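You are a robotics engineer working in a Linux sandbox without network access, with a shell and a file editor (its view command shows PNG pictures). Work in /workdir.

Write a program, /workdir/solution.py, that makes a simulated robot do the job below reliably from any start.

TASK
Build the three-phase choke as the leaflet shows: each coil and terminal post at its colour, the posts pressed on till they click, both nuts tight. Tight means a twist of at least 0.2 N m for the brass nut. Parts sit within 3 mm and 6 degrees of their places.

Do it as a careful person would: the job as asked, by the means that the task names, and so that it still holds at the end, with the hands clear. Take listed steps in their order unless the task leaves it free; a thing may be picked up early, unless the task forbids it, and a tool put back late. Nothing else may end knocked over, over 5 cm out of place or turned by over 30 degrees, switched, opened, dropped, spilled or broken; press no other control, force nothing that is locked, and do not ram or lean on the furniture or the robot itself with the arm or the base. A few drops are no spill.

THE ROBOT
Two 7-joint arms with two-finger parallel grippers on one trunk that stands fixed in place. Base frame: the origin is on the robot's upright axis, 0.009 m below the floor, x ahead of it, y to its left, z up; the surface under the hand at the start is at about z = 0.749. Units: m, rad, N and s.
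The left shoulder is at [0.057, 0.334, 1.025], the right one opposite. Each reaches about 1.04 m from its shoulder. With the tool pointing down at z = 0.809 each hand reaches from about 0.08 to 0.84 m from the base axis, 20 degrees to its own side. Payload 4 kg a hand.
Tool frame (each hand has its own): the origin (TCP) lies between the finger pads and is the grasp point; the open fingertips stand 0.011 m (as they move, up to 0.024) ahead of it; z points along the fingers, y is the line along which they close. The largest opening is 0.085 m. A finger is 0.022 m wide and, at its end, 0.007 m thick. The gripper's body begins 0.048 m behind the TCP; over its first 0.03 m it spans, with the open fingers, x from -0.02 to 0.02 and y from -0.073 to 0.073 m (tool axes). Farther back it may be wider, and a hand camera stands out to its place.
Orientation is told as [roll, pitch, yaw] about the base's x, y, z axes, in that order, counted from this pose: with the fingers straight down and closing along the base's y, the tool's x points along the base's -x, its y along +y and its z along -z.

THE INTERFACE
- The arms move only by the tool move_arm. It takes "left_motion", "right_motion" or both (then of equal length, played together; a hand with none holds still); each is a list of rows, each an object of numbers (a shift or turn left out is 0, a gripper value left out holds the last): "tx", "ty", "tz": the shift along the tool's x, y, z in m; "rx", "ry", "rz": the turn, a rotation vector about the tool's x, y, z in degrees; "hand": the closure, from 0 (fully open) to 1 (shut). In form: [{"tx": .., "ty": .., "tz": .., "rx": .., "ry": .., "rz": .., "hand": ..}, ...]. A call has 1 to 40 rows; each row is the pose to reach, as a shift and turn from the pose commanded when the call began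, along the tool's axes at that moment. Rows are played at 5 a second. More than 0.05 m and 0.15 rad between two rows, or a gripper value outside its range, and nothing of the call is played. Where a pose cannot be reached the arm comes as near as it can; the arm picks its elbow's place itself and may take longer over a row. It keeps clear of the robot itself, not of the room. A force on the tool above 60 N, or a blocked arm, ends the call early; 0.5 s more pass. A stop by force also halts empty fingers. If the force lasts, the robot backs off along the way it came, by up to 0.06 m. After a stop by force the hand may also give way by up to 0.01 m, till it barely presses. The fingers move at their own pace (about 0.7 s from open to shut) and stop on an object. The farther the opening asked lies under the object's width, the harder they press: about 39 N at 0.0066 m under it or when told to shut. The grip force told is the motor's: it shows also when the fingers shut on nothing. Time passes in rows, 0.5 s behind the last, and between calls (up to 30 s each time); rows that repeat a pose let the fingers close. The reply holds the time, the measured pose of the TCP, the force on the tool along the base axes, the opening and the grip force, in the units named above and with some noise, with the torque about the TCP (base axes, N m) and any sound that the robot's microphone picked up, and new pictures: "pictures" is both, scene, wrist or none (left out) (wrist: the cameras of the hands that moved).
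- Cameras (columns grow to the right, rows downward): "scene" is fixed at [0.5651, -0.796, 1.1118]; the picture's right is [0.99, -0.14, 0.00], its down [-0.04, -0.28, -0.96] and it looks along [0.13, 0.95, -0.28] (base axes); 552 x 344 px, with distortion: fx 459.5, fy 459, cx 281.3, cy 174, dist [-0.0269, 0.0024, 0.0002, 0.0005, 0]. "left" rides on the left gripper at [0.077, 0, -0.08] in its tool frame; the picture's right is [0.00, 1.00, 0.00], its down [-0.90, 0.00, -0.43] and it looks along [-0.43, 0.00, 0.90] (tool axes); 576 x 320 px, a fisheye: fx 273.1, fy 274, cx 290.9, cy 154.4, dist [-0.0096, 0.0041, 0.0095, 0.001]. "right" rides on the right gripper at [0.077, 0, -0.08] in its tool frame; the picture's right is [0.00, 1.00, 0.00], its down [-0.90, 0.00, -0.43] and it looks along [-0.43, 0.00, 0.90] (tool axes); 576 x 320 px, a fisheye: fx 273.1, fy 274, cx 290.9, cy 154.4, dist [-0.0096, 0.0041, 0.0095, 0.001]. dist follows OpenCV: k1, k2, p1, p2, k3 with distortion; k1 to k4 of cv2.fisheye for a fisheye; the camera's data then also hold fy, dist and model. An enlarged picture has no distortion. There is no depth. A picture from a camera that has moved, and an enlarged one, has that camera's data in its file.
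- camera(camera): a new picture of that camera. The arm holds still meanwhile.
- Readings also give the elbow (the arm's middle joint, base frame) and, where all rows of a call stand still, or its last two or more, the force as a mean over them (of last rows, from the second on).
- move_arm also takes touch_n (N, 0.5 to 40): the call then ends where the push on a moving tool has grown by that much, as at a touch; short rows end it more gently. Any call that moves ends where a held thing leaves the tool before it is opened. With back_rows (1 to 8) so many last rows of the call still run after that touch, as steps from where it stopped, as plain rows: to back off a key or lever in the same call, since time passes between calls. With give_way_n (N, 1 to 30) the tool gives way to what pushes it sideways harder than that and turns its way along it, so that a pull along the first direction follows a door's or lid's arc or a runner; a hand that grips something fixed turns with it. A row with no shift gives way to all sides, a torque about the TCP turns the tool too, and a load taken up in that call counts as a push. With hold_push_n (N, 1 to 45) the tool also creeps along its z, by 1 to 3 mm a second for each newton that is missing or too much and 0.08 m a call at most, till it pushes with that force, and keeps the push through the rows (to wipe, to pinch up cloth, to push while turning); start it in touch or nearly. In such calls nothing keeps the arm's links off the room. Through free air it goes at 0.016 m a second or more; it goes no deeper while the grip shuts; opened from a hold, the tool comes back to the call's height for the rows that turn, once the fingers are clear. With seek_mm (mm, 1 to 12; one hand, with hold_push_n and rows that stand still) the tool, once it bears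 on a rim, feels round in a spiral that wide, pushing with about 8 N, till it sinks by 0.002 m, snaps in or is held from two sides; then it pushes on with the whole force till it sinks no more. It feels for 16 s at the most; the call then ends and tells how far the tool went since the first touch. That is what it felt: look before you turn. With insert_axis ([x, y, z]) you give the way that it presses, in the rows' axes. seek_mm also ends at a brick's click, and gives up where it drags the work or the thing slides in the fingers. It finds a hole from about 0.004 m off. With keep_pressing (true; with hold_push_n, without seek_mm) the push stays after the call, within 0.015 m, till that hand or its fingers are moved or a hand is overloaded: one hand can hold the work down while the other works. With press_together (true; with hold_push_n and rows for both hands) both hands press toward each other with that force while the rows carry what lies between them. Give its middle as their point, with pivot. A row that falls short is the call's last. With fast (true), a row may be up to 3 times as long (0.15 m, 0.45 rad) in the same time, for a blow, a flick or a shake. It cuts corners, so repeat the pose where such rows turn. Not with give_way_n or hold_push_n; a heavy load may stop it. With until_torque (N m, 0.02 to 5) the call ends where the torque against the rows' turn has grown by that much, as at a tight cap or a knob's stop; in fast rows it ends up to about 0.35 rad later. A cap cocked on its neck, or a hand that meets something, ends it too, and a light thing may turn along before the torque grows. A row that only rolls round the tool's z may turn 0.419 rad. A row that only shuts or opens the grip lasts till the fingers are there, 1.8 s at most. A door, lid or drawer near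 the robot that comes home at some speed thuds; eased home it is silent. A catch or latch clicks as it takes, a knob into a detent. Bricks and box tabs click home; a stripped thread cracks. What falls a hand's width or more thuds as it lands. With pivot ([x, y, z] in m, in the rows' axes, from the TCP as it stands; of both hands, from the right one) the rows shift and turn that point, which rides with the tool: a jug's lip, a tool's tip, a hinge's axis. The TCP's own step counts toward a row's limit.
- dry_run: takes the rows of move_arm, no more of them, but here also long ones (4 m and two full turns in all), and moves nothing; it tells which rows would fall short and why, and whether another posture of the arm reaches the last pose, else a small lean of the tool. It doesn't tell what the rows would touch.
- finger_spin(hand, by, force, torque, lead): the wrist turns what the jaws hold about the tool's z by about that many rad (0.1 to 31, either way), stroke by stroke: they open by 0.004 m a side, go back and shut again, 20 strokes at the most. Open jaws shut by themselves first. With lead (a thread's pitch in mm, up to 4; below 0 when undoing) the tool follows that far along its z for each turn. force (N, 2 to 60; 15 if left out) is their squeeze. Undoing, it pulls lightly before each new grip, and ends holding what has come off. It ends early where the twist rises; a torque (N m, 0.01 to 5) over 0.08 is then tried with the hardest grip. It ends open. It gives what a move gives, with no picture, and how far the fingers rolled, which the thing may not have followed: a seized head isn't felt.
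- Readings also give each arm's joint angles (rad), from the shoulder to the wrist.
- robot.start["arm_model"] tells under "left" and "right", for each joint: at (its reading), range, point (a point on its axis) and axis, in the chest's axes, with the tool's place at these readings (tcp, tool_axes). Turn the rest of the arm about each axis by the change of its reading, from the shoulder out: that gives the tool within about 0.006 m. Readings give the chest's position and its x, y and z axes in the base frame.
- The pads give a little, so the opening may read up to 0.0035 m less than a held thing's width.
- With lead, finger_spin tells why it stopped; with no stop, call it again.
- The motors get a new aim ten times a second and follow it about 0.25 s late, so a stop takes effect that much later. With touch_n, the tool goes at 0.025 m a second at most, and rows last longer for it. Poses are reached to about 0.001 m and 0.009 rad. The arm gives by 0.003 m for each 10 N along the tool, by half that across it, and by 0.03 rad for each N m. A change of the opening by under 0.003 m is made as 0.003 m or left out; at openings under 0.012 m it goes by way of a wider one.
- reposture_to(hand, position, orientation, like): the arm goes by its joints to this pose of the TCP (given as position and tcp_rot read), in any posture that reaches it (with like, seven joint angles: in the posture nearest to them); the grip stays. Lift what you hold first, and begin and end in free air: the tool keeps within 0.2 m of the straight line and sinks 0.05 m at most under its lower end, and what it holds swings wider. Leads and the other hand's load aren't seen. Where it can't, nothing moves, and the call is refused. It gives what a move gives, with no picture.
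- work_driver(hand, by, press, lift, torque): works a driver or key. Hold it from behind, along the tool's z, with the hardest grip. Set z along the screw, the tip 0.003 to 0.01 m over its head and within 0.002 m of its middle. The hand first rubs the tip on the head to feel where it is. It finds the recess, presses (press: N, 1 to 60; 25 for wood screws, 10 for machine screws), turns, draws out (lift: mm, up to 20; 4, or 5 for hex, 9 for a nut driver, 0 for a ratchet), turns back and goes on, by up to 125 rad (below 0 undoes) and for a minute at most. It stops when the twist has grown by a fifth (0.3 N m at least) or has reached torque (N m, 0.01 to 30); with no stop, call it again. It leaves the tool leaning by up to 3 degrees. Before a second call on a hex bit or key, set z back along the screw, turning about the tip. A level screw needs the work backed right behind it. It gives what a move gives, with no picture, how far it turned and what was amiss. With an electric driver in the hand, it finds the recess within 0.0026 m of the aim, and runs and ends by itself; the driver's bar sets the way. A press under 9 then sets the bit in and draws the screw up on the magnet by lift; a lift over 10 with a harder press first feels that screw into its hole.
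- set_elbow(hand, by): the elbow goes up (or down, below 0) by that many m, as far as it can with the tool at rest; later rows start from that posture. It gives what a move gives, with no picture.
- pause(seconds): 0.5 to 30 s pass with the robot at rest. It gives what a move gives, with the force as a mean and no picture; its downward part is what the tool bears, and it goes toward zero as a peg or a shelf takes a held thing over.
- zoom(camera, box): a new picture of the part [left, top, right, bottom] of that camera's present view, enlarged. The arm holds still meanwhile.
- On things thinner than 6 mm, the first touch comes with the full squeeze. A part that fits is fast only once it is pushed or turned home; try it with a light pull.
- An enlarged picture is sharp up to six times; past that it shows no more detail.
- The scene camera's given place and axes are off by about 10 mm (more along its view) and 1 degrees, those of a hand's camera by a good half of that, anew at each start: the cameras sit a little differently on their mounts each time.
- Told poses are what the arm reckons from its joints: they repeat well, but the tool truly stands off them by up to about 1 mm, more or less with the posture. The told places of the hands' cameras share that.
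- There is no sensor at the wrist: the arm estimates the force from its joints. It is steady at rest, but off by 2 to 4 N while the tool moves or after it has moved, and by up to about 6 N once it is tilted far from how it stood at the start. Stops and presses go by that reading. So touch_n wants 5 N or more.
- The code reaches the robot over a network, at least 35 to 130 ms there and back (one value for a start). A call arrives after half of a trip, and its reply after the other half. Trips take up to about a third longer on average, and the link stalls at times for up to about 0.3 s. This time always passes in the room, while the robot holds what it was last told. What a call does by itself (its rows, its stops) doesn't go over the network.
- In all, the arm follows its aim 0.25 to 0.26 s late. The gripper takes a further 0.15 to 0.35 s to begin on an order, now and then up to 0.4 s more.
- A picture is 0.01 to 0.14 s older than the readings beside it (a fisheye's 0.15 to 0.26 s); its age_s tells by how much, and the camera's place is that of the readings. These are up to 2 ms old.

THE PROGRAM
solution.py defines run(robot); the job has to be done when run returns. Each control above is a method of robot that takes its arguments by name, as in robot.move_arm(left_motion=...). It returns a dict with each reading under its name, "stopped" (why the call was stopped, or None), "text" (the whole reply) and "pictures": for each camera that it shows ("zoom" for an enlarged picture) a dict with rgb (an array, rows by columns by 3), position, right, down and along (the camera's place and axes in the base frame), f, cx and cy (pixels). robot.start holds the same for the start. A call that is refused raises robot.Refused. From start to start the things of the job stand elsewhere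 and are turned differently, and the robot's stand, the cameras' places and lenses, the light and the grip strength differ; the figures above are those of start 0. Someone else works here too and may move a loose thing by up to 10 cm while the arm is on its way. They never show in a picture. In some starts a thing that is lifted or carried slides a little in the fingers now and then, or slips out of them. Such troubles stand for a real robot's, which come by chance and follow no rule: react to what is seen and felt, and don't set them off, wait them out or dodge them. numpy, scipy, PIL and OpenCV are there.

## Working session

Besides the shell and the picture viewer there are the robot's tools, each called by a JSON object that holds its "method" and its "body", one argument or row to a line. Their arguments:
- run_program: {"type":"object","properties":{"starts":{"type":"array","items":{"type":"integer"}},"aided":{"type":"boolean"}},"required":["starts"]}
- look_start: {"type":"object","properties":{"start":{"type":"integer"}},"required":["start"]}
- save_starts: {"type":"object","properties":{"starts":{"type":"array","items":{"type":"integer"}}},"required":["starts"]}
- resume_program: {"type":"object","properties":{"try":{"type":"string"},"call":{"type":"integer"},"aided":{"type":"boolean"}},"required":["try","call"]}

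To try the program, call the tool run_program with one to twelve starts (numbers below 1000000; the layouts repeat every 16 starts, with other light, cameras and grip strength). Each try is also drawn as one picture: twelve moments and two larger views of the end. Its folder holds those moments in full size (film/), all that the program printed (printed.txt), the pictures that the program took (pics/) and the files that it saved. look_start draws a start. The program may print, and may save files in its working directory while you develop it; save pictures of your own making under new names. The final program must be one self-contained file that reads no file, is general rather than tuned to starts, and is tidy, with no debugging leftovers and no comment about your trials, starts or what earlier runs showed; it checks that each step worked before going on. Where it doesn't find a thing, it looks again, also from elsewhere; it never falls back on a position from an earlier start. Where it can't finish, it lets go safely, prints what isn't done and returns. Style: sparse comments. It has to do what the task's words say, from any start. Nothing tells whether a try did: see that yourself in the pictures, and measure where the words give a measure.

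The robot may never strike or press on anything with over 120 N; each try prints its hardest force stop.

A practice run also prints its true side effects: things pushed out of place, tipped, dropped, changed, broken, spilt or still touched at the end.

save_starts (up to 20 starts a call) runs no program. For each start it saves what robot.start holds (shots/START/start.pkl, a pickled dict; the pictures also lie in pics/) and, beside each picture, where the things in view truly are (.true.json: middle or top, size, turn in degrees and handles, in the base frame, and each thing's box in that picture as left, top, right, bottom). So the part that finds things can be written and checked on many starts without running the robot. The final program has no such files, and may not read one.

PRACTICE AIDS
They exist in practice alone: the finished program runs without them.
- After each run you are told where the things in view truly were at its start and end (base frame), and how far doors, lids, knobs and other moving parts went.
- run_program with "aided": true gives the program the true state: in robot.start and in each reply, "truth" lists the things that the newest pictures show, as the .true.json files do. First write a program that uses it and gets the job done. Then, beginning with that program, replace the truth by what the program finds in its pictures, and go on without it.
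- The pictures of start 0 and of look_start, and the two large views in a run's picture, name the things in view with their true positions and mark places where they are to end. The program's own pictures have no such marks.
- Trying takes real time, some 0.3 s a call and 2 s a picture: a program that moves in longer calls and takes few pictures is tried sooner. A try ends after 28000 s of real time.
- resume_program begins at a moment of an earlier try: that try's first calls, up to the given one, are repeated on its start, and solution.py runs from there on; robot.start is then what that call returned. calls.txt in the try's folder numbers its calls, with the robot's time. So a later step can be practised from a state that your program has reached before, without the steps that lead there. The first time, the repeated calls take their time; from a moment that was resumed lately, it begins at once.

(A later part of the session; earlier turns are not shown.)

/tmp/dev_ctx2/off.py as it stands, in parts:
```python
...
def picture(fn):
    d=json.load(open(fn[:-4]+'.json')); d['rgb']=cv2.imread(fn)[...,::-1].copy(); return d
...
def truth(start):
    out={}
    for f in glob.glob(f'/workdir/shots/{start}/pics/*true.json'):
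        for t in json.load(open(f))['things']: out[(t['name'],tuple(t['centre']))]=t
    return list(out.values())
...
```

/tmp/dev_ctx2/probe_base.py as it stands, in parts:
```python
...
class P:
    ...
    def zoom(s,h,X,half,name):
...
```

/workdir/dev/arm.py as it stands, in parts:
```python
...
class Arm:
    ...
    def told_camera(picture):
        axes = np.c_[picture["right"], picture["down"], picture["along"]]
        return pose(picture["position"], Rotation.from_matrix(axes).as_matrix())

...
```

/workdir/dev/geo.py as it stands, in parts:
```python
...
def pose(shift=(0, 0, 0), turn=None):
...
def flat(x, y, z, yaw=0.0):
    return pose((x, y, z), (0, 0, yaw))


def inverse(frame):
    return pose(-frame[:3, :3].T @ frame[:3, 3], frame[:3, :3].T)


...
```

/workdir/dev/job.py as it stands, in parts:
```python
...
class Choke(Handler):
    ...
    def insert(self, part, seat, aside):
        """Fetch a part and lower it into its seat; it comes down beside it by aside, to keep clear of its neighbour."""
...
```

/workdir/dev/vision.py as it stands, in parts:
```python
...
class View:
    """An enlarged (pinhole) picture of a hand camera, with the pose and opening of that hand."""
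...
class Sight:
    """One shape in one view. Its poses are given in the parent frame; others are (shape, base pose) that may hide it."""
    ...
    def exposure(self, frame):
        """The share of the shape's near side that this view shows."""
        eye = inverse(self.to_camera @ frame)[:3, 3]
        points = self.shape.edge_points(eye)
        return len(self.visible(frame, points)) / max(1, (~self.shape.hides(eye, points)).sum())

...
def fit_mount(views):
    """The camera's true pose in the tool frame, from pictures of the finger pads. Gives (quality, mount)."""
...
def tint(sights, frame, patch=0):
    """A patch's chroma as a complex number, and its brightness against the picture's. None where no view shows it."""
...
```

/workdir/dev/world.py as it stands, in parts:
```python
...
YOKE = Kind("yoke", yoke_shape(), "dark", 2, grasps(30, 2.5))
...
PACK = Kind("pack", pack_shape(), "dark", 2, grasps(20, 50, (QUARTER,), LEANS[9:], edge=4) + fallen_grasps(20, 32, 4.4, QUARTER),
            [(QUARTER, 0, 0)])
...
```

{"method": "run_program", "body": {
  "starts": [0,1,3,13,14,10]
}}

```text
start 0: the program crashed; ended at 1050 s after 600 calls; force stops 0; side effects: none; picture: runs/013_start0/film.png
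truly, at the start (base frame, m): choke foot middle [0.75, 0.01, 0.812], turned -74.0 degrees; lamination pack middle [0.743, 0.278, 0.795], turned -85.0 degrees; lamination pack middle [0.787, 0.282, 0.795], turned -85.0 degrees; lamination pack middle [0.831, 0.286, 0.795], turned -85.0 degrees; red coil middle [0.701, -0.273, 0.777], turned -78.0 degrees; yellow coil middle [0.742, -0.142, 0.777], turned -57.0 degrees; blue coil middle [0.777, -0.262, 0.777], turned -89.0 degrees; yoke pack middle [0.925, -0.126, 0.759], turned -78.0 degrees; clamp bar middle [0.64, -0.011, 0.76], turned -95.0 degrees; insulating sleeve middle [0.845, 0.038, 0.804], turned -51.0 degrees; insulating sleeve middle [0.878, -0.002, 0.804], turned -51.0 degrees; red terminal post middle [0.652, 0.132, 0.764], turned -82.0 degrees; yellow terminal post middle [0.588, 0.154, 0.764], turned -83.0 degrees; blue terminal post middle [0.638, 0.17, 0.764], turned -96.0 degrees; brass nut middle [0.692, 0.165, 0.757], turned -80.0 degrees; brass nut middle [0.687, 0.223, 0.757], turned -47.0 degrees
truly, at the end (base frame, m): choke foot middle [0.713, 0.009, 0.812], turned -92.0 degrees; lamination pack middle [0.724, 0.009, 0.794], turned -92.0 degrees; lamination pack middle [0.714, 0.009, 0.794], turned -92.0 degrees; lamination pack middle [0.704, 0.009, 0.794], turned -92.0 degrees; red coil middle [0.715, 0.059, 0.802], turned -92.0 degrees; yellow coil middle [0.713, 0.009, 0.802], turned 88.0 degrees; blue coil middle [0.712, -0.04, 0.802], turned -92.0 degrees; yoke pack middle [0.714, 0.01, 0.844], turned -92.0 degrees; clamp bar middle [0.713, 0.009, 0.856], turned -92.0 degrees; insulating sleeve middle [0.716, 0.094, 0.803], turned -7.0 degrees; insulating sleeve middle [0.711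, -0.076, 0.803], turned -37.0 degrees; red terminal post middle [0.652, 0.132, 0.764], turned -82.0 degrees; yellow terminal post middle [0.588, 0.154, 0.764], turned -83.0 degrees; blue terminal post middle [0.638, 0.17, 0.764], turned -96.0 degrees; brass nut middle [0.692, 0.165, 0.757], turned -80.0 degrees; brass nut middle [0.687, 0.223, 0.757], turned -47.0 degrees
Traceback (most recent call last):
  File "solution.py", line 1745, in run
    choke.build()
    ~~~~~~~~~~~^^
  File "solution.py", line 1732, in build
    self.build_in(nut, x)
    ~~~~~~~~~~~~~^^^^^^^^
  File "solution.py", line 1623, in build_in
    self.insert(part, seat, aside)
    ~~~~~~~~~~~^^^^^^^^^^^^^^^^^^^
  File "solution.py", line 1603, in insert
    goal = self.fetch(part, goals, rise if part.kind is NUT else max(rise, 0.04), part.kind is NUT)
  File "solution.py", line 1455, in fetch
    if self.grip(part, plan):
       ~~~~~~~~~^^^^^^^^^^^^
  File "solution.py", line 1364, in grip
    if not self.approach(part, plan):
           ~~~~~~~~~~~~~^^^^^^^^^^^^
  File "solution.py", line 1348, in approach
    if self.locate(part) is None:
       ~~~~~~~~~~~^^^^^^
  File "solution.py", line 1227, in locate
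    seen = tint([sight], frame)
  File "solution.py", line 637, in tint
    seen = sight.colour(frame, patch)
  File "solution.py", line 532, in colour
    points = self.shape.patches[patch]
             ~~~~~~~~~~~~~~~~~~^^^^^^^
IndexError: list index out of range

start 1: the program crashed; ended at 592 s after 292 calls; force stops 0; side effects: none; picture: runs/013_start1/film.png
truly, at the start (base frame, m): choke foot middle [0.687, -0.032, 0.799], turned -88.0 degrees; lamination pack middle [0.672, 0.216, 0.782], turned -78.0 degrees; lamination pack middle [0.715, 0.225, 0.782], turned -78.0 degrees; lamination pack middle [0.758, 0.235, 0.782], turned -78.0 degrees; red coil middle [0.567, -0.276, 0.764], turned -99.0 degrees; yellow coil middle [0.611, -0.189, 0.764], turned -95.0 degrees; blue coil middle [0.709, -0.268, 0.764], turned -92.0 degrees; yoke pack middle [0.789, -0.231, 0.746], turned -82.0 degrees; clamp bar middle [0.582, -0.009, 0.747], turned -72.0 degrees; insulating sleeve middle [0.802, 0.067, 0.791], turned -85.0 degrees; insulating sleeve middle [0.807, 0.015, 0.791], turned -85.0 degrees; red terminal post middle [0.479, 0.103, 0.751], turned -53.0 degrees; yellow terminal post middle [0.595, 0.192, 0.751], turned -68.0 degrees; blue terminal post middle [0.419, 0.106, 0.751], turned -101.0 degrees; brass nut middle [0.601, 0.133, 0.744], turned -84.0 degrees; brass nut middle [0.493, 0.189, 0.744], turned -111.0 degrees
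truly, at the end (base frame, m): choke foot middle [0.687, -0.032, 0.799], turned -88.0 degrees; lamination pack middle [0.697, -0.032, 0.781], turned -88.0 degrees; lamination pack middle [0.687, -0.033, 0.781], turned -88.0 degrees; lamination pack middle [0.677, -0.033, 0.781], turned -88.0 degrees; red coil middle [0.686, 0.018, 0.789], turned -88.0 degrees; yellow coil middle [0.688, -0.032, 0.789], turned -88.0 degrees; blue coil middle [0.689, -0.082, 0.789], turned -88.0 degrees; yoke pack middle [0.687, -0.031, 0.831], turned -88.0 degrees; clamp bar middle [0.687, -0.032, 0.843], turned -88.0 degrees; insulating sleeve middle [0.684, 0.053, 0.79], turned -37.0 degrees; insulating sleeve middle [0.691, -0.117, 0.79], turned -158.0 degrees; red terminal post middle [0.479, 0.103, 0.751], turned -53.0 degrees; yellow terminal post middle [0.595, 0.192, 0.751], turned -68.0 degrees; blue terminal post middle [0.419, 0.106, 0.751], turned -101.0 degrees; brass nut middle [0.601, 0.133, 0.744], turned -84.0 degrees; brass nut middle [0.493, 0.189, 0.744], turned -111.0 degrees
Traceback (most recent call last):
  File "solution.py", line 1745, in run
    choke.build()
    ~~~~~~~~~~~^^
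  File "solution.py", line 1732, in build
    self.build_in(nut, x)
    ~~~~~~~~~~~~~^^^^^^^^
  File "solution.py", line 1623, in build_in
    self.insert(part, seat, aside)
    ~~~~~~~~~~~^^^^^^^^^^^^^^^^^^^
  File "solution.py", line 1603, in insert
    goal = self.fetch(part, goals, rise if part.kind is NUT else max(rise, 0.04), part.kind is NUT)
  File "solution.py", line 1455, in fetch
    if self.grip(part, plan):
       ~~~~~~~~~^^^^^^^^^^^^
  File "solution.py", line 1364, in grip
    if not self.approach(part, plan):
           ~~~~~~~~~~~~~^^^^^^^^^^^^
  File "solution.py", line 1348, in approach
    if self.locate(part) is None:
       ~~~~~~~~~~~^^^^^^
  File "solution.py", line 1227, in locate
    seen = tint([sight], frame)
  File "solution.py", line 637, in tint
    seen = sight.colour(frame, patch)
  File "solution.py", line 532, in colour
    points = self.shape.patches[patch]
             ~~~~~~~~~~~~~~~~~~^^^^^^^
IndexError: list index out of range

start 3: the program ran to its end; ended at 55 s after 29 calls; force stops 0; side effects: none; picture: runs/013_start3/film.png
truly, at the start (base frame, m): choke foot middle [0.649, -0.009, 0.798], turned -80.0 degrees; lamination pack middle [0.677, 0.228, 0.781], turned -90.0 degrees; lamination pack middle [0.721, 0.228, 0.781], turned -90.0 degrees; lamination pack middle [0.765, 0.228, 0.781], turned -90.0 degrees; red coil middle [0.453, -0.183, 0.763], turned -68.0 degrees; yellow coil middle [0.449, -0.102, 0.763], turned -84.0 degrees; blue coil middle [0.582, -0.188, 0.763], turned -93.0 degrees; yoke pack middle [0.767, -0.253, 0.745], turned -92.0 degrees; clamp bar middle [0.548, -0.047, 0.746], turned -83.0 degrees; insulating sleeve middle [0.761, 0.01, 0.79], turned -95.0 degrees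; insulating sleeve middle [0.756, -0.042, 0.79], turned -95.0 degrees; red terminal post middle [0.463, 0.039, 0.75], turned -96.0 degrees; yellow terminal post middle [0.561, 0.097, 0.75], turned -79.0 degrees; blue terminal post middle [0.481, 0.116, 0.75], turned -108.0 degrees; brass nut middle [0.621, 0.124, 0.743], turned -82.0 degrees; brass nut middle [0.584, 0.195, 0.743], turned -92.0 degrees
truly, at the end (base frame, m): choke foot middle [0.649, -0.009, 0.798], turned -80.0 degrees; lamination pack middle [0.677, 0.228, 0.781], turned -90.0 degrees; lamination pack middle [0.721, 0.228, 0.781], turned -90.0 degrees; lamination pack middle [0.765, 0.228, 0.781], turned -90.0 degrees; red coil middle [0.453, -0.183, 0.763], turned -68.0 degrees; yellow coil middle [0.449, -0.102, 0.763], turned -84.0 degrees; blue coil middle [0.582, -0.188, 0.763], turned -93.0 degrees; yoke pack middle [0.767, -0.253, 0.745], turned -92.0 degrees; clamp bar middle [0.548, -0.047, 0.746], turned -83.0 degrees; insulating sleeve middle [0.761, 0.01, 0.79], turned -95.0 degrees; insulating sleeve middle [0.756, -0.042, 0.79], turned -95.0 degrees; red terminal post middle [0.463, 0.039, 0.75], turned -96.0 degrees; yellow terminal post middle [0.561, 0.097, 0.75], turned -79.0 degrees; blue terminal post middle [0.481, 0.116, 0.75], turned -108.0 degrees; brass nut middle [0.621, 0.124, 0.743], turned -82.0 degrees; brass nut middle [0.584, 0.195, 0.743], turned -92.0 degrees
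Not done: not found: yoke

start 13: the program ran to its end; ended at 98 s after 35 calls; force stops 0; side effects: none; picture: runs/013_start13/film.png
truly, at the start (base frame, m): choke foot middle [0.687, 0.082, 0.802], turned -79.0 degrees; lamination pack middle [0.68, 0.326, 0.785], turned -96.0 degrees; lamination pack middle [0.724, 0.322, 0.785], turned -96.0 degrees; lamination pack middle [0.768, 0.318, 0.785], turned -96.0 degrees; red coil middle [0.541, -0.139, 0.767], turned -90.0 degrees; yellow coil middle [0.543, -0.058, 0.767], turned -63.0 degrees; blue coil middle [0.769, -0.203, 0.767], turned -78.0 degrees; yoke pack middle [0.853, -0.124, 0.749], turned -90.0 degrees; clamp bar middle [0.607, 0.023, 0.749], turned -75.0 degrees; insulating sleeve middle [0.807, 0.134, 0.794], turned -105.0 degrees; insulating sleeve middle [0.794, 0.084, 0.794], turned -105.0 degrees; red terminal post middle [0.487, 0.068, 0.754], turned -89.0 degrees; yellow terminal post middle [0.455, 0.107, 0.754], turned -57.0 degrees; blue terminal post middle [0.519, 0.236, 0.754], turned -65.0 degrees; brass nut middle [0.633, 0.205, 0.747], turned -70.0 degrees; brass nut middle [0.601, 0.266, 0.747], turned -99.0 degrees
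truly, at the end (base frame, m): choke foot middle [0.687, 0.082, 0.802], turned -79.0 degrees; lamination pack middle [0.68, 0.326, 0.785], turned -96.0 degrees; lamination pack middle [0.724, 0.322, 0.785], turned -96.0 degrees; lamination pack middle [0.768, 0.318, 0.785], turned -96.0 degrees; red coil middle [0.541, -0.139, 0.767], turned -90.0 degrees; yellow coil middle [0.543, -0.058, 0.767], turned -63.0 degrees; blue coil middle [0.769, -0.203, 0.767], turned -78.0 degrees; yoke pack middle [0.853, -0.124, 0.749], turned -90.0 degrees; clamp bar middle [0.612, -0.038, 0.749], turned -75.0 degrees; insulating sleeve middle [0.807, 0.134, 0.794], turned -105.0 degrees; insulating sleeve middle [0.794, 0.084, 0.794], turned -105.0 degrees; red terminal post middle [0.487, 0.068, 0.754], turned -89.0 degrees; yellow terminal post middle [0.455, 0.107, 0.754], turned -57.0 degrees; blue terminal post middle [0.519, 0.236, 0.754], turned -65.0 degrees; brass nut middle [0.633, 0.205, 0.747], turned -70.0 degrees; brass nut middle [0.601, 0.266, 0.747], turned -99.0 degrees
Not done: the clamp bar is out of reach

start 14: the program crashed; ended at 554 s after 268 calls; force stops 0; side effects: none; picture: runs/013_start14/film.png
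truly, at the start (base frame, m): choke foot middle [0.614, 0.088, 0.793], turned -84.0 degrees; lamination pack middle [0.643, 0.325, 0.776], turned -95.0 degrees; lamination pack middle [0.687, 0.321, 0.776], turned -95.0 degrees; lamination pack middle [0.73, 0.317, 0.776], turned -95.0 degrees; red coil middle [0.423, -0.054, 0.758], turned -80.0 degrees; yellow coil middle [0.596, -0.114, 0.758], turned -79.0 degrees; blue coil middle [0.571, -0.201, 0.758], turned -81.0 degrees; yoke pack middle [0.772, -0.14, 0.74], turned -81.0 degrees; clamp bar middle [0.512, 0.052, 0.741], turned -87.0 degrees; insulating sleeve middle [0.74, 0.048, 0.785], turned -101.0 degrees; insulating sleeve middle [0.73, -0.003, 0.785], turned -101.0 degrees; red terminal post middle [0.426, 0.127, 0.745], turned -91.0 degrees; yellow terminal post middle [0.506, 0.194, 0.745], turned -119.0 degrees; blue terminal post middle [0.576, 0.353, 0.745], turned -81.0 degrees; brass nut middle [0.589, 0.243, 0.738], turned -81.0 degrees; brass nut middle [0.562, 0.291, 0.738], turned -72.0 degrees
truly, at the end (base frame, m): choke foot middle [0.614, 0.088, 0.793], turned -84.0 degrees; lamination pack middle [0.624, 0.089, 0.775], turned -84.0 degrees; lamination pack middle [0.614, 0.088, 0.775], turned -84.0 degrees; lamination pack middle [0.604, 0.087, 0.775], turned -84.0 degrees; red coil middle [0.61, 0.138, 0.783], turned -84.0 degrees; yellow coil middle [0.615, 0.089, 0.783], turned -84.0 degrees; blue coil middle [0.621, 0.039, 0.783], turned -84.0 degrees; yoke pack middle [0.615, 0.088, 0.825], turned -84.0 degrees; clamp bar middle [0.615, 0.088, 0.837], turned -84.0 degrees; insulating sleeve middle [0.605, 0.173, 0.784], turned -95.0 degrees; insulating sleeve middle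 [0.623, 0.003, 0.784], turned -64.0 degrees; red terminal post middle [0.426, 0.127, 0.745], turned -91.0 degrees; yellow terminal post middle [0.506, 0.194, 0.745], turned -119.0 degrees; blue terminal post middle [0.576, 0.353, 0.745], turned -81.0 degrees; brass nut middle [0.589, 0.243, 0.738], turned -81.0 degrees; brass nut middle [0.562, 0.291, 0.738], turned -72.0 degrees
Traceback (most recent call last):
  File "solution.py", line 1745, in run
    choke.build()
    ~~~~~~~~~~~^^
  File "solution.py", line 1732, in build
    self.build_in(nut, x)
    ~~~~~~~~~~~~~^^^^^^^^
  File "solution.py", line 1623, in build_in
    self.insert(part, seat, aside)
    ~~~~~~~~~~~^^^^^^^^^^^^^^^^^^^
  File "solution.py", line 1603, in insert
    goal = self.fetch(part, goals, rise if part.kind is NUT else max(rise, 0.04), part.kind is NUT)
  File "solution.py", line 1455, in fetch
    if self.grip(part, plan):
       ~~~~~~~~~^^^^^^^^^^^^
  File "solution.py", line 1364, in grip
    if not self.approach(part, plan):
           ~~~~~~~~~~~~~^^^^^^^^^^^^
  File "solution.py", line 1348, in approach
    if self.locate(part) is None:
       ~~~~~~~~~~~^^^^^^
  File "solution.py", line 1227, in locate
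    seen = tint([sight], frame)
  File "solution.py", line 637, in tint
    seen = sight.colour(frame, patch)
  File "solution.py", line 532, in colour
    points = self.shape.patches[patch]
             ~~~~~~~~~~~~~~~~~~^^^^^^^
IndexError: list index out of range

start 10: the program crashed; ended at 588 s after 303 calls; force stops 0; side effects: none; picture: runs/013_start10/film.png
truly, at the start (base frame, m): choke foot middle [0.652, 0.034, 0.794], turned -94.0 degrees; lamination pack middle [0.667, 0.275, 0.777], turned -71.0 degrees; lamination pack middle [0.709, 0.289, 0.777], turned -71.0 degrees; lamination pack middle [0.751, 0.303, 0.777], turned -71.0 degrees; red coil middle [0.49, -0.108, 0.759], turned -93.0 degrees; yellow coil middle [0.594, -0.143, 0.759], turned -105.0 degrees; blue coil middle [0.661, -0.246, 0.759], turned -52.0 degrees; yoke pack middle [0.796, -0.119, 0.741], turned -56.0 degrees; clamp bar middle [0.552, 0.014, 0.742], turned -82.0 degrees; insulating sleeve middle [0.768, 0.077, 0.786], turned -104.0 degrees; insulating sleeve middle [0.755, 0.027, 0.786], turned -104.0 degrees; red terminal post middle [0.475, 0.062, 0.746], turned -91.0 degrees; yellow terminal post middle [0.434, 0.112, 0.746], turned -64.0 degrees; blue terminal post middle [0.413, 0.235, 0.746], turned -107.0 degrees; brass nut middle [0.576, 0.198, 0.739], turned -87.0 degrees; brass nut middle [0.572, 0.286, 0.739], turned -65.0 degrees
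truly, at the end (base frame, m): choke foot middle [0.652, 0.034, 0.794], turned -94.0 degrees; lamination pack middle [0.662, 0.033, 0.776], turned -94.0 degrees; lamination pack middle [0.652, 0.034, 0.776], turned -94.0 degrees; lamination pack middle [0.642, 0.035, 0.776], turned -94.0 degrees; red coil middle [0.655, 0.083, 0.784], turned -95.0 degrees; yellow coil middle [0.652, 0.033, 0.784], turned -95.0 degrees; blue coil middle [0.648, -0.015, 0.784], turned -94.0 degrees; yoke pack middle [0.652, 0.034, 0.826], turned -94.0 degrees; clamp bar middle [0.651, 0.034, 0.838], turned -94.0 degrees; insulating sleeve middle [0.658, 0.119, 0.785], turned -64.0 degrees; insulating sleeve middle [0.645, -0.051, 0.785], turned -108.0 degrees; red terminal post middle [0.475, 0.062, 0.746], turned -91.0 degrees; yellow terminal post middle [0.434, 0.112, 0.746], turned -64.0 degrees; blue terminal post middle [0.413, 0.235, 0.746], turned -107.0 degrees; brass nut middle [0.576, 0.198, 0.739], turned -87.0 degrees; brass nut middle [0.572, 0.286, 0.739], turned -65.0 degrees
Traceback (most recent call last):
  File "solution.py", line 1745, in run
    choke.build()
    ~~~~~~~~~~~^^
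  File "solution.py", line 1732, in build
    self.build_in(nut, x)
    ~~~~~~~~~~~~~^^^^^^^^
  File "solution.py", line 1623, in build_in
    self.insert(part, seat, aside)
    ~~~~~~~~~~~^^^^^^^^^^^^^^^^^^^
  File "solution.py", line 1603, in insert
    goal = self.fetch(part, goals, rise if part.kind is NUT else max(rise, 0.04), part.kind is NUT)
  File "solution.py", line 1455, in fetch
    if self.grip(part, plan):
       ~~~~~~~~~^^^^^^^^^^^^
  File "solution.py", line 1364, in grip
    if not self.approach(part, plan):
           ~~~~~~~~~~~~~^^^^^^^^^^^^
  File "solution.py", line 1348, in approach
    if self.locate(part) is None:
       ~~~~~~~~~~~^^^^^^
  File "solution.py", line 1227, in locate
    seen = tint([sight], frame)
  File "solution.py", line 637, in tint
    seen = sight.colour(frame, patch)
  File "solution.py", line 532, in colour
    points = self.shape.patches[patch]
             ~~~~~~~~~~~~~~~~~~^^^^^^^
IndexError: list index out of range
```

```bash
cd /workdir && cat runs/013_start3/log.txt | cut -c1-250; echo; cat runs/013_start13/log.txt | cut -c1-250; grep -h "candidates yoke" runs/01[23]_*/log.txt
```

```text
[29 55s] candidates foot 0.87
[29 55s] candidates clamp bar 0.89 clamp bar 0.59
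[29 55s] candidates yellow coil 0.80 blue coil 0.78 red coil 0.77 yellow coil 0.44
[29 55s] candidates sleeve 0.72 sleeve 0.72
[29 55s] candidates rack of packs 0.85 rack of packs 0.48 rack of packs 0.48
[29 55s] candidates
[29 55s] candidates blue post 0.88 yellow post 0.84 red post 0.81 yellow post 0.62 yellow post 0.52 blue post 0.48 yellow post 0.45
[29 55s] candidates nut 0.90 nut 0.89 nut 0.77 nut 0.51 nut 0.46

[29 54s] candidates foot 0.85
[29 54s] candidates clamp bar 0.90 clamp bar 0.63
[29 54s] candidates blue coil 0.84 yellow coil 0.77 red coil 0.75 yellow coil 0.49 yellow coil 0.46
[29 54s] candidates sleeve 0.75 sleeve 0.74
[29 54s] candidates rack of packs 0.83 rack of packs 0.63 rack of packs 0.50 rack of packs 0.48
[29 54s] candidates yoke 0.90 yoke 0.52
[29 54s] candidates blue post 0.90 red post 0.85 yellow post 0.80 yellow post 0.48 yellow post 0.44
[29 54s] candidates nut 0.90 nut 0.90
[29 54s] move clamp bar [-17.2 170.    0.1] [0 0 0]
[29 54s] plan clamp bar direct right 0.52 (h-1.31 l0.10) (h-1.31 l0.10)
[31 90s]   locate clamp bar 0.26 0.96 moved [-7.6 10.4  0.2] [0 1 7] at [598.5  13.5 739.3] [  -1    1 1836]
[35 98s]   search clamp bar clamp bar 0.91 [611.8 -37.3 739.4] [   0    0 1834]; clamp bar 0.59 [602.4  -2.6 739.3] [   0    0 1835];
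[29 56s] candidates yoke 0.88
[29 53s] candidates yoke 0.90
[29 54s] candidates yoke 0.87
[29 54s] candidates yoke 0.90 yoke 0.52
[30 69s] candidates yoke 0.88
```

```bash
cd /workdir && cat dev/vision.py; cat /tmp/s2.py
```

```text
from parts import *

# ---------------------------------------------------------------- seeing

DIRECTIONS = 12


class View:
    """An enlarged (pinhole) picture of a hand camera, with the pose and opening of that hand."""

    def __init__(self, picture, tool, mount, width):
        self.f, self.centre = float(picture["f"]), np.array([picture["cx"], picture["cy"]], float)
        self.tool, self.camera, self.width = tool, tool @ mount, width
        self.hand = hand_shape(round(width, 3))
        self.image = cv2.GaussianBlur(np.asarray(picture["rgb"], np.float32), (0, 0), 1.0)
        self.size = np.array(self.image.shape[1::-1])
        self.noise = max(float(np.median(np.hypot(*self.slopes()).max(2))) / 8, 0.35)
        self.maps = {}

    def slopes(self):
        return [cv2.Sobel(self.image, cv2.CV_32F, *order) for order in ((1, 0), (0, 1))]

    def project(self, points):
        return points[..., :2] / np.maximum(points[..., 2:], 0.01) * self.f + self.centre

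    def shows(self, pixels, border=3):
        return ((pixels > border) & (pixels < self.size - 1 - border)).all(-1)

    @cached_property
    def edge_distances(self):
        """For each direction: how far each pixel lies from an edge, in quarter pixels."""
        dx, dy = self.slopes()
        level = 64 * min(self.noise, 1.1)
        edges = cv2.Canny((8 * dx).astype(np.int16), (8 * dy).astype(np.int16), 2.2 * level, 4 * level, L2gradient=True) > 0
        angle = 0.5 * np.arctan2(*(cv2.GaussianBlur(part.sum(2), (0, 0), 1.5) for part in (2 * dx * dy, dx * dx - dy * dy)))
        distances = []
        for k in range(DIRECTIONS):
            chosen = np.ones(edges.shape, np.uint8)
            chosen[edges] = np.abs(wrap(angle[edges] - k * np.pi / DIRECTIONS, np.pi)) > 0.38
            distances.append(np.minimum(4 * cv2.distanceTransform(chosen, cv2.DIST_L2, 3) + 0.5, 255).astype(np.uint8))
        return distances

    def edge_map(self, slack):
        """For each direction, in percent: how near an edge each pixel lies, less what clutter would give by chance."""
        slack = 1.4 ** round(np.log(np.clip(slack, 1.4, 30)) / np.log(1.4))
        if slack not in self.maps:
            maps = np.zeros((DIRECTIONS, *self.image.shape[:2]), np.int8)
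            span = int(10 * slack) | 1
            nearness = np.float32(100 * np.maximum(1 - (np.arange(256) / (4 * 1.8 * slack)) ** 2, 0))
            for k, distance in enumerate(self.edge_distances):
                near = cv2.LUT(distance, nearness)
                maps[k, 1:-1, 1:-1] = np.rint(near - 0.8 * np.maximum(cv2.blur(near, (span, span)) - 35, 0))[1:-1, 1:-1]
            self.maps = {**dict(list(self.maps.items())[-2:]), slack: maps}
        return self.maps[slack]


class Sight:
    """One shape in one view. Its poses are given in the parent frame; others are (shape, base pose) that may hide it."""

    def __init__(self, view, shape, parent=None, others=(), behind_hand=True):
        self.view, self.shape = view, shape
        self.to_camera = inverse(view.camera) @ (np.eye(4) if parent is None else parent)
        others = list(others) + ([(view.hand, view.tool)] if behind_hand else [])
        self.others = [(other, inverse(frame) @ view.camera) for other, frame in others]

    def visible(self, frame, points, clip=True):
        in_camera = self.to_camera @ frame
        if not clip:
            return np.nonzero(~self.shape.hides(inverse(in_camera)[:3, 3], points))[0]
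        seen = place(in_camera, points)
        index = np.nonzero(self.view.shows(self.view.project(seen)))[0]
        index = index[~self.shape.hides(inverse(in_camera)[:3, 3], points[index])]
        for other, from_camera in self.others:
            if len(index):
                index = index[~other.hides(from_camera[:3, 3], place(from_camera, seen[index]), 0.7 * MM)]
        return index

    def outline(self, frame, most, clip=True):
        """Visible edge samples: their places in the camera frame, normals in the picture and weights."""
        in_camera = self.to_camera @ frame
        points = self.shape.edge_points(inverse(in_camera)[:3, 3])
        index = self.visible(frame, points, clip)
        if len(index) > most:
            index = index[np.linspace(0, len(index) - 1, most).astype(int)]
        seen = place(in_camera, points[index])
        along = self.shape.tangents[index] @ in_camera[:3, :3].T
        across = unit(along[:, :2] * seen[:, 2:] - seen[:, :2] * along[:, 2:])[:, ::-1] * (-1, 1)
        return seen, across, self.shape.trust[index] * np.linalg.norm(np.cross(along, unit(seen)), axis=1)

    def exposure(self, frame):
        """The share of the shape's near side that this view shows."""
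        eye = inverse(self.to_camera @ frame)[:3, 3]
        points = self.shape.edge_points(eye)
        return len(self.visible(frame, points)) / max(1, (~self.shape.hides(eye, points)).sum())

    def agreement(self, frame, shifts, slack, most=70, clip=True):
        """How well picture edges follow the outline, for each shift of the frame; 1 is all along."""
        seen, across, weight = self.outline(frame, most, clip)
        if len(seen) < 12:
            return np.zeros(len(shifts))
        view = self.view
        maps = view.edge_map(slack * view.f / max(seen[:, 2].mean(), 0.05))
        direction = np.round(np.arctan2(across[:, 1], across[:, 0]) * DIRECTIONS / np.pi).astype(int) % DIRECTIONS
        seen, shifts = seen.astype(np.float32), (shifts @ self.to_camera[:3, :3].T).astype(np.float32)
        scale = np.float32(view.f) / np.maximum(seen[:, 2] + shifts[:, 2:], np.float32(0.01))
        u, v = (np.clip((seen[:, k] + shifts[:, k, None]) * scale + np.float32(view.centre[k] + 0.5),
                        0, int(view.size[k]) - 1).astype(np.int32) for k in (0, 1))
        return maps.take((direction * view.size[1] + v) * view.size[0] + u) @ weight / (100 * weight.sum())

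    def edges_near(self, frame, window):
        """The picture edge next to each outline sample, to a fraction of a pixel."""
        seen, across, weight = self.outline(frame, 450)
        if not len(seen):
            return seen, across, across, weight
        view = self.view
        pixels = view.project(seen)
        reach = max(2.0, window * view.f / seen[:, 2].mean())
        steps = np.arange(-np.ceil(reach) - 1, np.ceil(reach) + 1.1, 0.5)
        lines = pixels[:, None] + across[:, None] * steps[:, None]
        profile = 0
        for aside in (-2, 0, 2):
            grid = (lines + aside * (across[:, ::-1] * (-1, 1))[:, None]).astype(np.float32)
            profile += cv2.remap(view.image, grid, None, cv2.INTER_LINEAR, borderMode=cv2.BORDER_REPLICATE) / 3
        slope = np.linalg.norm(profile[:, 2:] - profile[:, :-2], axis=2)
        before, at, after = slope[:, :-2], slope[:, 1:-1], slope[:, 2:]
        peaks = (at >= before) & (at > after) & (at > 2.2 * min(view.noise, 1.1))
        merit = peaks * np.sqrt(at) * np.exp(-(steps[2:-2] / reach) ** 2)
        best = (np.arange(len(seen)), merit.argmax(1))
        bend = np.minimum(before[best] - 2 * at[best] + after[best], -1e-6)
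        offset = steps[2:-2][best[1]] + 0.25 * (before[best] - after[best]) / bend
        found = merit[best] > 0
        weight = weight * np.minimum(at[best] / 6, 1)
        return seen[found], (pixels + across * offset[:, None])[found], across[found], weight[found]

    def colour(self, frame, patch=0):
        """A patch's colour and its area in the picture, or None."""
        points = self.shape.patches[patch]
        index = self.visible(frame, points)
        if len(index) < 2:
            return None
        pixels = np.int32(np.round(self.view.project(place(self.to_camera @ frame, points[index]))))
        return np.median(self.view.image[pixels[:, 1], pixels[:, 0]], axis=0), cv2.contourArea(cv2.convexHull(pixels)) + 1


def refine(sights, frame, spread, prior=None, windows=(2.5, 1.5, 0.8, 0.5)):
    """Fit a pose to the picture edges. Spread is how far (m, rad; parent axes) it may lie from the prior."""
    prior = frame if prior is None else prior
    stiffness = 1 / np.square(spread)
    for window in windows:
        matches = []
        for sight in sights:
            seen, pixels, across, weight = sight.edges_near(frame, window * MM)
            if len(seen) > 5:
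                matches.append((sight, place(inverse(sight.to_camera @ frame), seen), pixels, across, weight))
        for _ in range(4):
            normal = np.diag(stiffness)
            pull = -stiffness * np.r_[frame[:3, 3] - prior[:3, 3], turn_of(frame @ inverse(prior))]
            for sight, points, pixels, across, weight in matches:
                seen = place(sight.to_camera @ frame, points)
                scale = sight.view.f / seen[:, 2]
                error = ((sight.view.project(seen) - pixels) * across).sum(1)
                by_shift = np.c_[across, -(across * seen[:, :2]).sum(1) / seen[:, 2]] * scale[:, None]
                by_shift = by_shift @ sight.to_camera[:3, :3]
                slope = np.c_[by_shift, np.cross(points @ frame[:3, :3].T, by_shift)]
                tolerance = np.maximum(0.4 * window * MM * scale, 0.6)
                weight = weight / (1 + (error / tolerance) ** 2) * min(1, 120 / len(seen)) / 0.6 ** 2
                normal += slope.T @ (slope * weight[:, None])
                pull -= slope.T @ (weight * error)
            step = np.linalg.solve(normal, pull)
            frame = pose(frame[:3, 3] + step[:3], pose(turn=step[3:])[:3, :3] @ frame[:3, :3])
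    return frame


def quality(sights, frame):
    shares = np.array([sight.exposure(frame) for sight in sights])
    scores = [sight.agreement(frame, np.zeros((1, 3)), 0.4 * MM, 400)[0] for sight in sights]
    return float(shares @ scores / max(shares.sum(), 0.12))


def lattice(reach, step):
    """Shifts on a grid that spans this far each way along x, y and z."""
    axes = [np.arange(-round(r / step), round(r / step) + 1) * step for r in reach]
    return np.stack(np.meshgrid(*axes, indexing="ij"), -1).reshape(-1, 3)


def best_fit(sights, frames, shifts, slack, spread, prior=None, tries=4):
    """Search every frame at every shift, refine the likeliest, and give the best (quality, pose)."""
    leads = []
    for frame in frames:
        scores = sum(sight.agreement(frame, shifts, slack) for sight in sights)
        for _ in range(2 if len(frames) > 1 else tries):
            best = scores.argmax()
            leads.append((scores[best], shifted(frame, shifts[best])))
            scores = np.where(np.linalg.norm(shifts - shifts[best], axis=1) < 3 * slack, -1, scores)
    leads.sort(key=lambda lead: -lead[0])
    fits = [refine(sights, frame, spread, prior) for _, frame in leads[:tries]]
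    return max(((quality(sights, frame), frame) for frame in fits), key=lambda fit: fit[0])


def fit_mount(views):
    """The camera's true pose in the tool frame, from pictures of the finger pads. Gives (quality, mount)."""
    sights = [Sight(view, pads_shape(view.width), view.tool, behind_hand=False) for view in views]
    spread = (0.01, 0.01, 0.01, 0.012, 0.012, 0.012)
    score, error = best_fit(sights, [np.eye(4)], lattice((0.018,) * 3, 0.0012), 0.0009, spread, np.eye(4), 6)
    error = refine(sights, error, spread, np.eye(4), (0.6, 0.4, 0.3))
    return score, inverse(error) @ inverse(views[0].tool) @ views[0].camera


def scan(view, shape, rests, middle, reach, slack, others=()):
    """Leads (score, pose) for a shape that lies in one of these rests within reach of a point of the table."""
    sight, leads = Sight(view, shape, None, others), []
    tile = min(0.1, 2 * max(reach))
    shifts = lattice((tile / 2, tile / 2, 0), 1.4 * slack)
    for centre in lattice((reach[0] - tile / 2, reach[1] - tile / 2, 0), tile) + middle:
        if not view.shows(view.project(place(sight.to_camera, centre)), -40):
            continue
        for rest in rests:
            frame = shifted(rest, centre)
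            scores = sight.agreement(frame, shifts, slack, 60, clip=False)
            for _ in range(3):
                best = scores.argmax()
                if scores[best] < 0.35:
                    break
                leads.append((scores[best], shifted(frame, shifts[best])))
                scores[np.linalg.norm(shifts - shifts[best], axis=1) < 0.012] = 0
    return leads


def distinct(leads, gap, most):
    """The best of the leads (score, pose, ...) that lie at least gap apart."""
    kept = []
    for lead in sorted(leads, key=lambda lead: -lead[0]):
        if len(kept) < most and all(length(lead[1][:3, 3] - other[1][:3, 3]) > gap for other in kept):
            kept.append(lead)
    return kept


def tint(sights, frame, patch=0):
    """A patch's chroma as a complex number, and its brightness against the picture's. None where no view shows it."""
    chromas, weights, brightness = [], [], []
    for sight in sights:
        seen = sight.colour(frame, patch)
        if seen:
            (red, green, blue), area = seen
            chromas.append(complex(red - (green + blue) / 2, 0.866 * (green - blue)) / max(red, green, blue, 20))
            weights.append(area ** 2)
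            brightness.append(max(red, green, blue) / np.median(sight.view.image[::8, ::8].max(2)))
    return (np.average(chromas, weights=weights), min(brightness)) if chromas else None
import sys,time; sys.path.insert(0,'/workdir/dev')
from off import *
import world; from world import *
for st in map(int,sys.argv[1:]):
    C=[]; world.note=lambda *a:0
    views=survey_views(st); T=truth(st); b=Bench(); t=time.time(); miss=b.take_stock(views)
    o=f'start {st} {time.time()-t:.0f}s {miss} {b.foot.colours} {b.of(BAR)[0].colours}\n'
    for kind in (FOOT,BAR,COIL,SLEEVE,PACK,YOKE,POST,NUT):
        o+=' '+kind.name+':'
        for p in b.of(kind):
            x=min((x for x in T if KEY[kind.name.split()[-1]] in x['name']),key=lambda x:length(x['centre'][:2]-p.frame[:2,3]))
            e=length(x['centre'][:2]-p.frame[:2,3])*1e3
            o+=f' {p.score:.2f}({e:.0f})'+('' if kind.looks!='coloured' or p.colours[0] in x['name'] else 'COLOUR')
        r=[p.score for p in C if p.kind is (RACK if kind is PACK else kind) and all(length((p.frame-q.frame)[:2,3])>.005 for q in b.of(kind))]
        if r: o+=f' /{max(r):.2f}'
    print(o)
import resource; print('peak MB',resource.getrusage(resource.RUSAGE_SELF).ru_maxrss//1024)
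```

```bash
cd /workdir && cat dev/off.py; ls runs/013_start3 runs/013_start3/pics | head -60; cat mont.py
```

```text
import sys,json,pickle,glob
sys.path[:0]=['/workdir/dev','/workdir']
from arm import *
from mont import mont
def picture(fn):
    d=json.load(open(fn[:-4]+'.json')); d['rgb']=cv2.imread(fn)[...,::-1].copy(); return d
def draw_boxes(img,view,shape,frame,col=(0,255,0)):
    T=inverse(view.camera)@frame
    for lo,hi in shape.boxes:
        c=np.array([[(lo,hi)[i][0],(lo,hi)[j][1],(lo,hi)[k][2]] for i in(0,1) for j in(0,1) for k in(0,1)])
        p=view.project(place(T,c))
        for a in range(8):
            for b in(1,2,4):
                if not a&b: cv2.line(img,tuple(map(int,p[a])),tuple(map(int,p[a|b])),col,1)
    for x,lo,hi,r in shape.drums:
        a=np.linspace(0,6.283,40)
        for z in(lo,hi):
            cv2.polylines(img,[view.project(place(T,np.c_[x+r*np.cos(a),r*np.sin(a),0*a+z])).astype(np.int32)],True,col,1)
def draw_outline(img,sight,frame,col=(0,255,0)):
    seen,ac,w=sight.outline(frame,2000)
    for p in sight.view.project(seen): img[int(round(p[1])),int(round(p[0]))]=col
def bgr(view): return np.clip(view.image[...,::-1],0,255).astype(np.uint8).copy()
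def survey_views(start):
    d=f'/workdir/runs/008_start{start}'
    info=pickle.load(open(d+'/views.pkl','rb')); files=sorted(glob.glob(d+'/pics/*zoom.png'))
    files=files[3:7]+files[10:14]
    return [View(picture(f),*v) for (k,v),f in zip(info.items(),files)]
def truth(start):
    out={}
    for f in glob.glob(f'/workdir/shots/{start}/pics/*true.json'):
        for t in json.load(open(f))['things']: out[(t['name'],tuple(t['centre']))]=t
    return list(out.values())
KEY={'foot':'foot','bar':'clamp','pack':'lamination','yoke':'yoke','coil':'coil','sleeve':'sleeve','nut':'nut','post':'post'}
def fits(run,match):
    """(call, name, view, frame in base) of logged fits."""
    d=f'/workdir/runs/{run}'; idx={}
    for j in glob.glob(d+'/pics/*zoom.json'):
        p=json.load(open(j)); idx.setdefault((p['f'],p['cx'],p['cy']),[]).append((j[:-5]+'.png',p['position']))
    out=[]
    with open(d+'/fits.pkl','rb') as f:
        while True:
            try: c,name,ff,cen,tool,cam,w,fr=pickle.load(f)
            except EOFError: break
            if not match(c,name): continue
            k=min(idx,key=lambda k:abs(k[0]-ff)+abs(k[1]-cen[0])+abs(k[2]-cen[1]))
            if abs(k[0]-ff)+abs(k[1]-cen[0])+abs(k[2]-cen[1])>.3: continue
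            fn=min(idx[k],key=lambda a:abs(int(a[0].split('/')[-1][:-9])-c*1.13))[0]
            out.append((c,name,View(picture(fn),tool,inverse(tool)@cam,w),fr))
    return out
def fit_dims(make,p0,data,free,rounds=(1.5,1,.7,.5),sig=.5):
    """data: (view,frame,prior,spread). Alternating matches + joint least squares."""
    from scipy.optimize import least_squares
    p=dict(p0); frames=[d[1] for d in data]
    for win in rounds:
        sh=make(**p); M=[]
        for (v,_,pr,sp),fr in zip(data,frames):
            s=Sight(v,sh); seen,pix,ac,w=s.edges_near(fr,win*MM); T=inverse(s.to_camera@fr)
            P=sh.edge_points(T[:3,3]); q=place(T,seen); i=np.linalg.norm(q[:,None]-P[None],axis=2).argmin(1); M.append((i,pix,ac,w))
        def unpack(x):
            return {**p,**dict(zip(free,x[:len(free)]))},[pose(f[:3,3]+d[:3]*MM,pose(turn=d[3:]*MM)[:3,:3]@f[:3,:3]) for f,d in zip(frames,x[len(free):].reshape(-1,6))]
        cache={}
        def res(x):
            pp,fs=unpack(x); key=tuple(x[:len(free)])
            if key not in cache: cache[key]=make(**pp)
            s2=cache[key]; r=[np.array([(pp[k]-p0[k])/sig*.3 for k in free])]
            for (v,_,pr,sp),fr,(i,pix,ac,w) in zip(data,fs,M):
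                T=inverse(v.camera)@fr; e=((v.project(place(T,s2.edge_points(inverse(T)[:3,3])[i]))-pix)*ac).sum(1)
                r.append(np.sqrt(w)*np.sign(e)*np.sqrt(np.log1p(e*e/.5)))
                r.append(np.r_[(fr-pr)[:3,3],turn_of(fr@inverse(pr))]/sp)
            return np.concatenate(r)
        sol=least_squares(res,np.r_[[p[k] for k in free],np.zeros(6*len(data))],diff_step=None,max_nfev=8)
        p,frames=unpack(sol.x); print(win,{k:round(float(p[k]),2) for k in free},round(sol.cost))
    return p,frames
runs/013_start3:
calls.txt
film
film.png
log.txt
pics
printed.txt
solution.py

runs/013_start3/pics:
000_left.json
000_left.png
000_right.json
000_right.png
000_scene.json
000_scene.png
003_zoom.json
003_zoom.png
004_zoom.json
004_zoom.png
007_zoom.json
007_zoom.png
010_zoom.json
010_zoom.png
012_zoom.json
012_zoom.png
014_zoom.json
014_zoom.png
017_zoom.json
017_zoom.png
019_zoom.json
019_zoom.png
022_zoom.json
022_zoom.png
024_zoom.json
024_zoom.png
028_zoom.json
028_zoom.png
031_zoom.json
031_zoom.png
033_zoom.json
033_zoom.png
036_zoom.json
036_zoom.png
import sys,cv2,numpy as np
def mont(out,cols,files,scale=1):
    ims=[cv2.imread(f) if isinstance(f,str) else f for f in files]
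    h=max(i.shape[0] for i in ims);w=max(i.shape[1] for i in ims)
    rows=(len(ims)+cols-1)//cols
    g=np.zeros((rows*h,cols*w,3),np.uint8)
    for k,i in enumerate(ims): g[k//cols*h:k//cols*h+i.shape[0],k%cols*w:k%cols*w+i.shape[1]]=i
    if scale!=1: g=cv2.resize(g,None,fx=scale,fy=scale,interpolation=cv2.INTER_AREA if scale<1 else cv2.INTER_CUBIC)
    cv2.imwrite(out,g)
if __name__=='__main__':
    mont('/workdir/pics/m.png',int(sys.argv[1]),sys.argv[3:],float(sys.argv[2]))
```

```bash
cd /workdir && python3 mont.py 2 0.9 runs/013_start3/pics/031_zoom.png runs/012_start3/pics/031_zoom.png; grep "candidates" runs/012_start3/log.txt | cut -c1-150| head -20; python3 /tmp/s2.py 3
```

```text
start 3 40s [] ['red', 'yellow', 'blue'] ['blue', 'yellow', 'red']
 foot: 0.86(1) clamp bar: 0.90(1) coil: 0.77(0) 0.79(0) 0.78(1) sleeve: 0.74(1) 0.73(1) pack: 0.85(1) 0.85(1) 0.85(1) yoke: 0.91(1) post: 0.82(0) 0.83(0) 0.88(1) nut: 0.91(0) 0.90(0)
peak MB 256
```

View /workdir/pics/m.png

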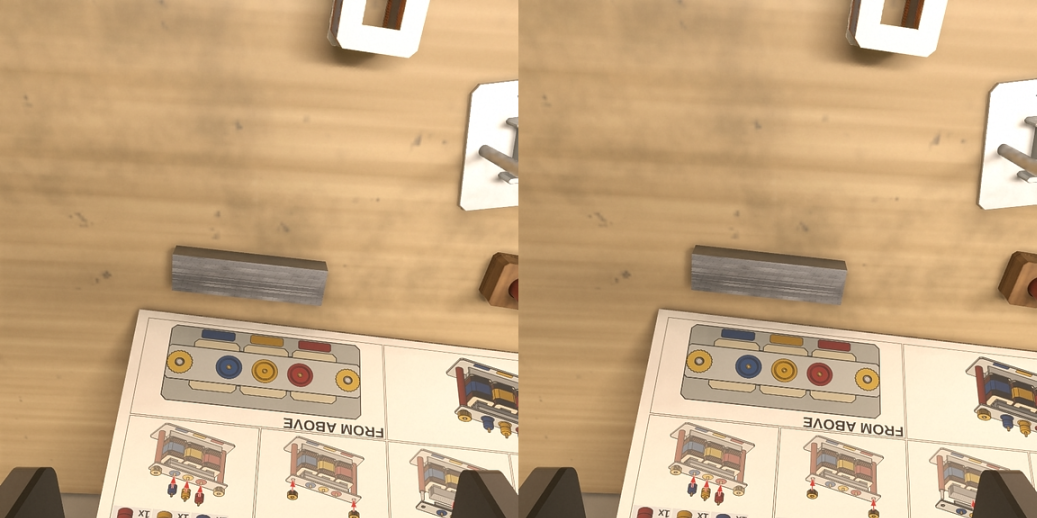

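```bash
cd /workdir && cat >> dev/off.py <<'E'
def run_views(run):
    """Survey views of a whole-job run (calibration redone)."""
    d=f'/workdir/runs/{run}'; files=sorted(glob.glob(d+'/pics/*zoom.png'),key=lambda f:int(f.split('/')[-1].split('_')[0]))[:14]; out=[]
    for fs,z in((files[:7],-.0793),(files[7:],-.0806)):
        tm=pose((.0762,0,z),Rotation.from_matrix(np.c_[(0,1,0),(-.9,0,-.432),(-.432,0,.9)]).as_matrix())
        try:
            s=pickle.load(open(f'/workdir/shots/{run.split("start")[1]}/start.pkl','rb')); a=Arm(type('R',(),{'start':s}),'left' if z>-.08 else 'right'); tm=a.told_mount
        except FileNotFoundError: pass
        P=[picture(f) for f in fs]; T=[Arm.told_camera(p)@inverse(tm) for p in P]
        sc,m=fit_mount([View(p,t,tm,w) for p,t,w in zip(P,T,(.0852,.0852,.03))])
        out+=[View(p,t,m,.0852) for p,t in zip(P[3:],T[3:])]
    return out
E
cat > /tmp/s3.py <<'E'
import sys,time; sys.path.insert(0,'/workdir/dev')
from off import *
import world; from world import *
world.note=lambda *a:0
for run in sys.argv[1:]:
    st=int(run.split('start')[1]); views=run_views(run); T=truth(st)
    for kind,key,dz in((YOKE,'yoke',0),(PACK,'lamination',0)):
      for t in [t for t in T if key in t['name']][:1]:
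        fr=flat(*t['centre'][:2],t['foot_top_z'][0],np.radians(t['yaw']))
        o=[]
        for v in views:
            s=Sight(v,kind.shape)
            if s.exposure(fr)>.3:
                c=tint([s],fr)
                if c:o.append(f'e{s.exposure(fr):.1f} c{abs(c[0]):.2f} b{c[1]:.2f} med{np.median(v.image[::8,::8].max(2)):.0f}')
        print(run,kind.name,' | '.join(o))
E
python3 /tmp/s3.py 013_start3 013_start0 013_start1 013_start10 013_start13 013_start14 012_start5 011_start2 010_start7; sed -n '/def yoke_shape/,/^def /p;/def rack_shape/,/^def /p;/def pack_shape/,/^def /p' dev/parts.py
```

```text
013_start3 yoke e0.7 c0.22 b0.64 med179 | e0.5 c0.35 b0.22 med144 | e1.0 c0.13 b0.66 med201 | e0.3 c0.23 b0.51 med196
013_start3 pack e0.8 c0.32 b0.51 med213
013_start0 yoke e1.0 c0.17 b0.53 med148 | e1.0 c0.18 b0.51 med152
013_start0 pack 
013_start1 yoke e0.6 c0.29 b0.65 med150 | e0.3 c0.19 b0.24 med114 | e1.0 c0.08 b0.67 med149 | e0.5 c0.16 b0.52 med146
013_start1 pack e0.9 c0.21 b0.49 med155
013_start10 yoke e1.0 c0.11 b0.61 med191 | e1.0 c0.14 b0.50 med168
013_start10 pack e0.9 c0.18 b0.50 med183
013_start13 yoke e1.0 c0.14 b0.59 med152 | e1.0 c0.19 b0.50 med139
013_start13 pack e0.8 c0.34 b0.48 med164
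013_start14 yoke e1.0 c0.20 b0.62 med150 | e1.0 c0.30 b0.43 med163
013_start14 pack e1.0 c0.35 b0.48 med166
012_start5 yoke e1.0 c0.13 b0.63 med156 | e0.8 c0.18 b0.29 med150 | e1.0 c0.13 b0.50 med169 | e1.0 c0.01 b0.75 med161
012_start5 pack e0.6 c0.25 b0.46 med157 | e0.5 c0.26 b0.50 med150
def pack_shape():
    shape, half = Shape(2.5), 5
    shape.box(0, 0, 0, 20, 60, half)
    shape.frame(0, 0, 0, 60, half)
    for x in (-LEG_X, 0, LEG_X):
        shape.box(x, 0, 10, 80, 10, half)
        shape.frame(x, 0, 80, 10, half)
    for y in (-half, half):
        for x in (-60, -40, -10, 10, 40, 60):
            shape.line((x, y, 0 if abs(x) == 60 else 20), (x, y, 80), 0.7)
        for side in (-1, 1):
            shape.line((side * 11, y, 20), (side * 39, y, 20), 0.7)
    shape.patch([(x, y, z) for x in (-LEG_X, 0, LEG_X) for y in (-half, half) for z in (35, 55, 75)])
    return shape


def coil_shape():
def yoke_shape():
    shape = Shape(2.0)
    shape.box(0, 0, 0, 20, 60, 15)
    for z in (0, 20):
        shape.frame(0, 0, z, 60, 15)
    for x in (-60, 60):
        for y in (-15, 15):
            shape.line((x, y, 0), (x, y, 20))
    shape.patch([(x, y, z) for x in range(-50, 51, 20) for y, z in ((0, 0), (0, 20), (-15, 10), (15, 10))])
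    return shape


def bar_shape():
def rack_shape():
    shape = block_shape(70, 62.4, 20)
    for y in (-RACK_PITCH, 0, RACK_PITCH):
        shape.include(pack_shape(), (0, y, RACK_FLOOR))
    return shape


def tip_depth(width):Traceback (most recent call last):
  File "/tmp/s3.py", line 6, in <module>
    st=int(run.split('start')[1]); views=run_views(run); T=truth(st)
                                         ~~~~~~~~~^^^^^
  File "/workdir/dev/off.py", line 83, in run_views
    sc,m=fit_mount([View(p,t,tm,w) for p,t,w in zip(P,T,(.0852,.0852,.03))])
         ~~~~~~~~~^^^^^^^^^^^^^^^^^^^^^^^^^^^^^^^^^^^^^^^^^^^^^^^^^^^^^^^^^^
  File "/workdir/dev/vision.py", line 204, in fit_mount
    score, error = best_fit(sights, [np.eye(4)], lattice((0.018,) * 3, 0.0012), 0.0009, spread, np.eye(4), 6)
                   ~~~~~~~~^^^^^^^^^^^^^^^^^^^^^^^^^^^^^^^^^^^^^^^^^^^^^^^^^^^^^^^^^^^^^^^^^^^^^^^^^^^^^^^^^^
  File "/workdir/dev/vision.py", line 192, in best_fit
    best = scores.argmax()
           ^^^^^^^^^^^^^
AttributeError: 'int' object has no attribute 'argmax'
```

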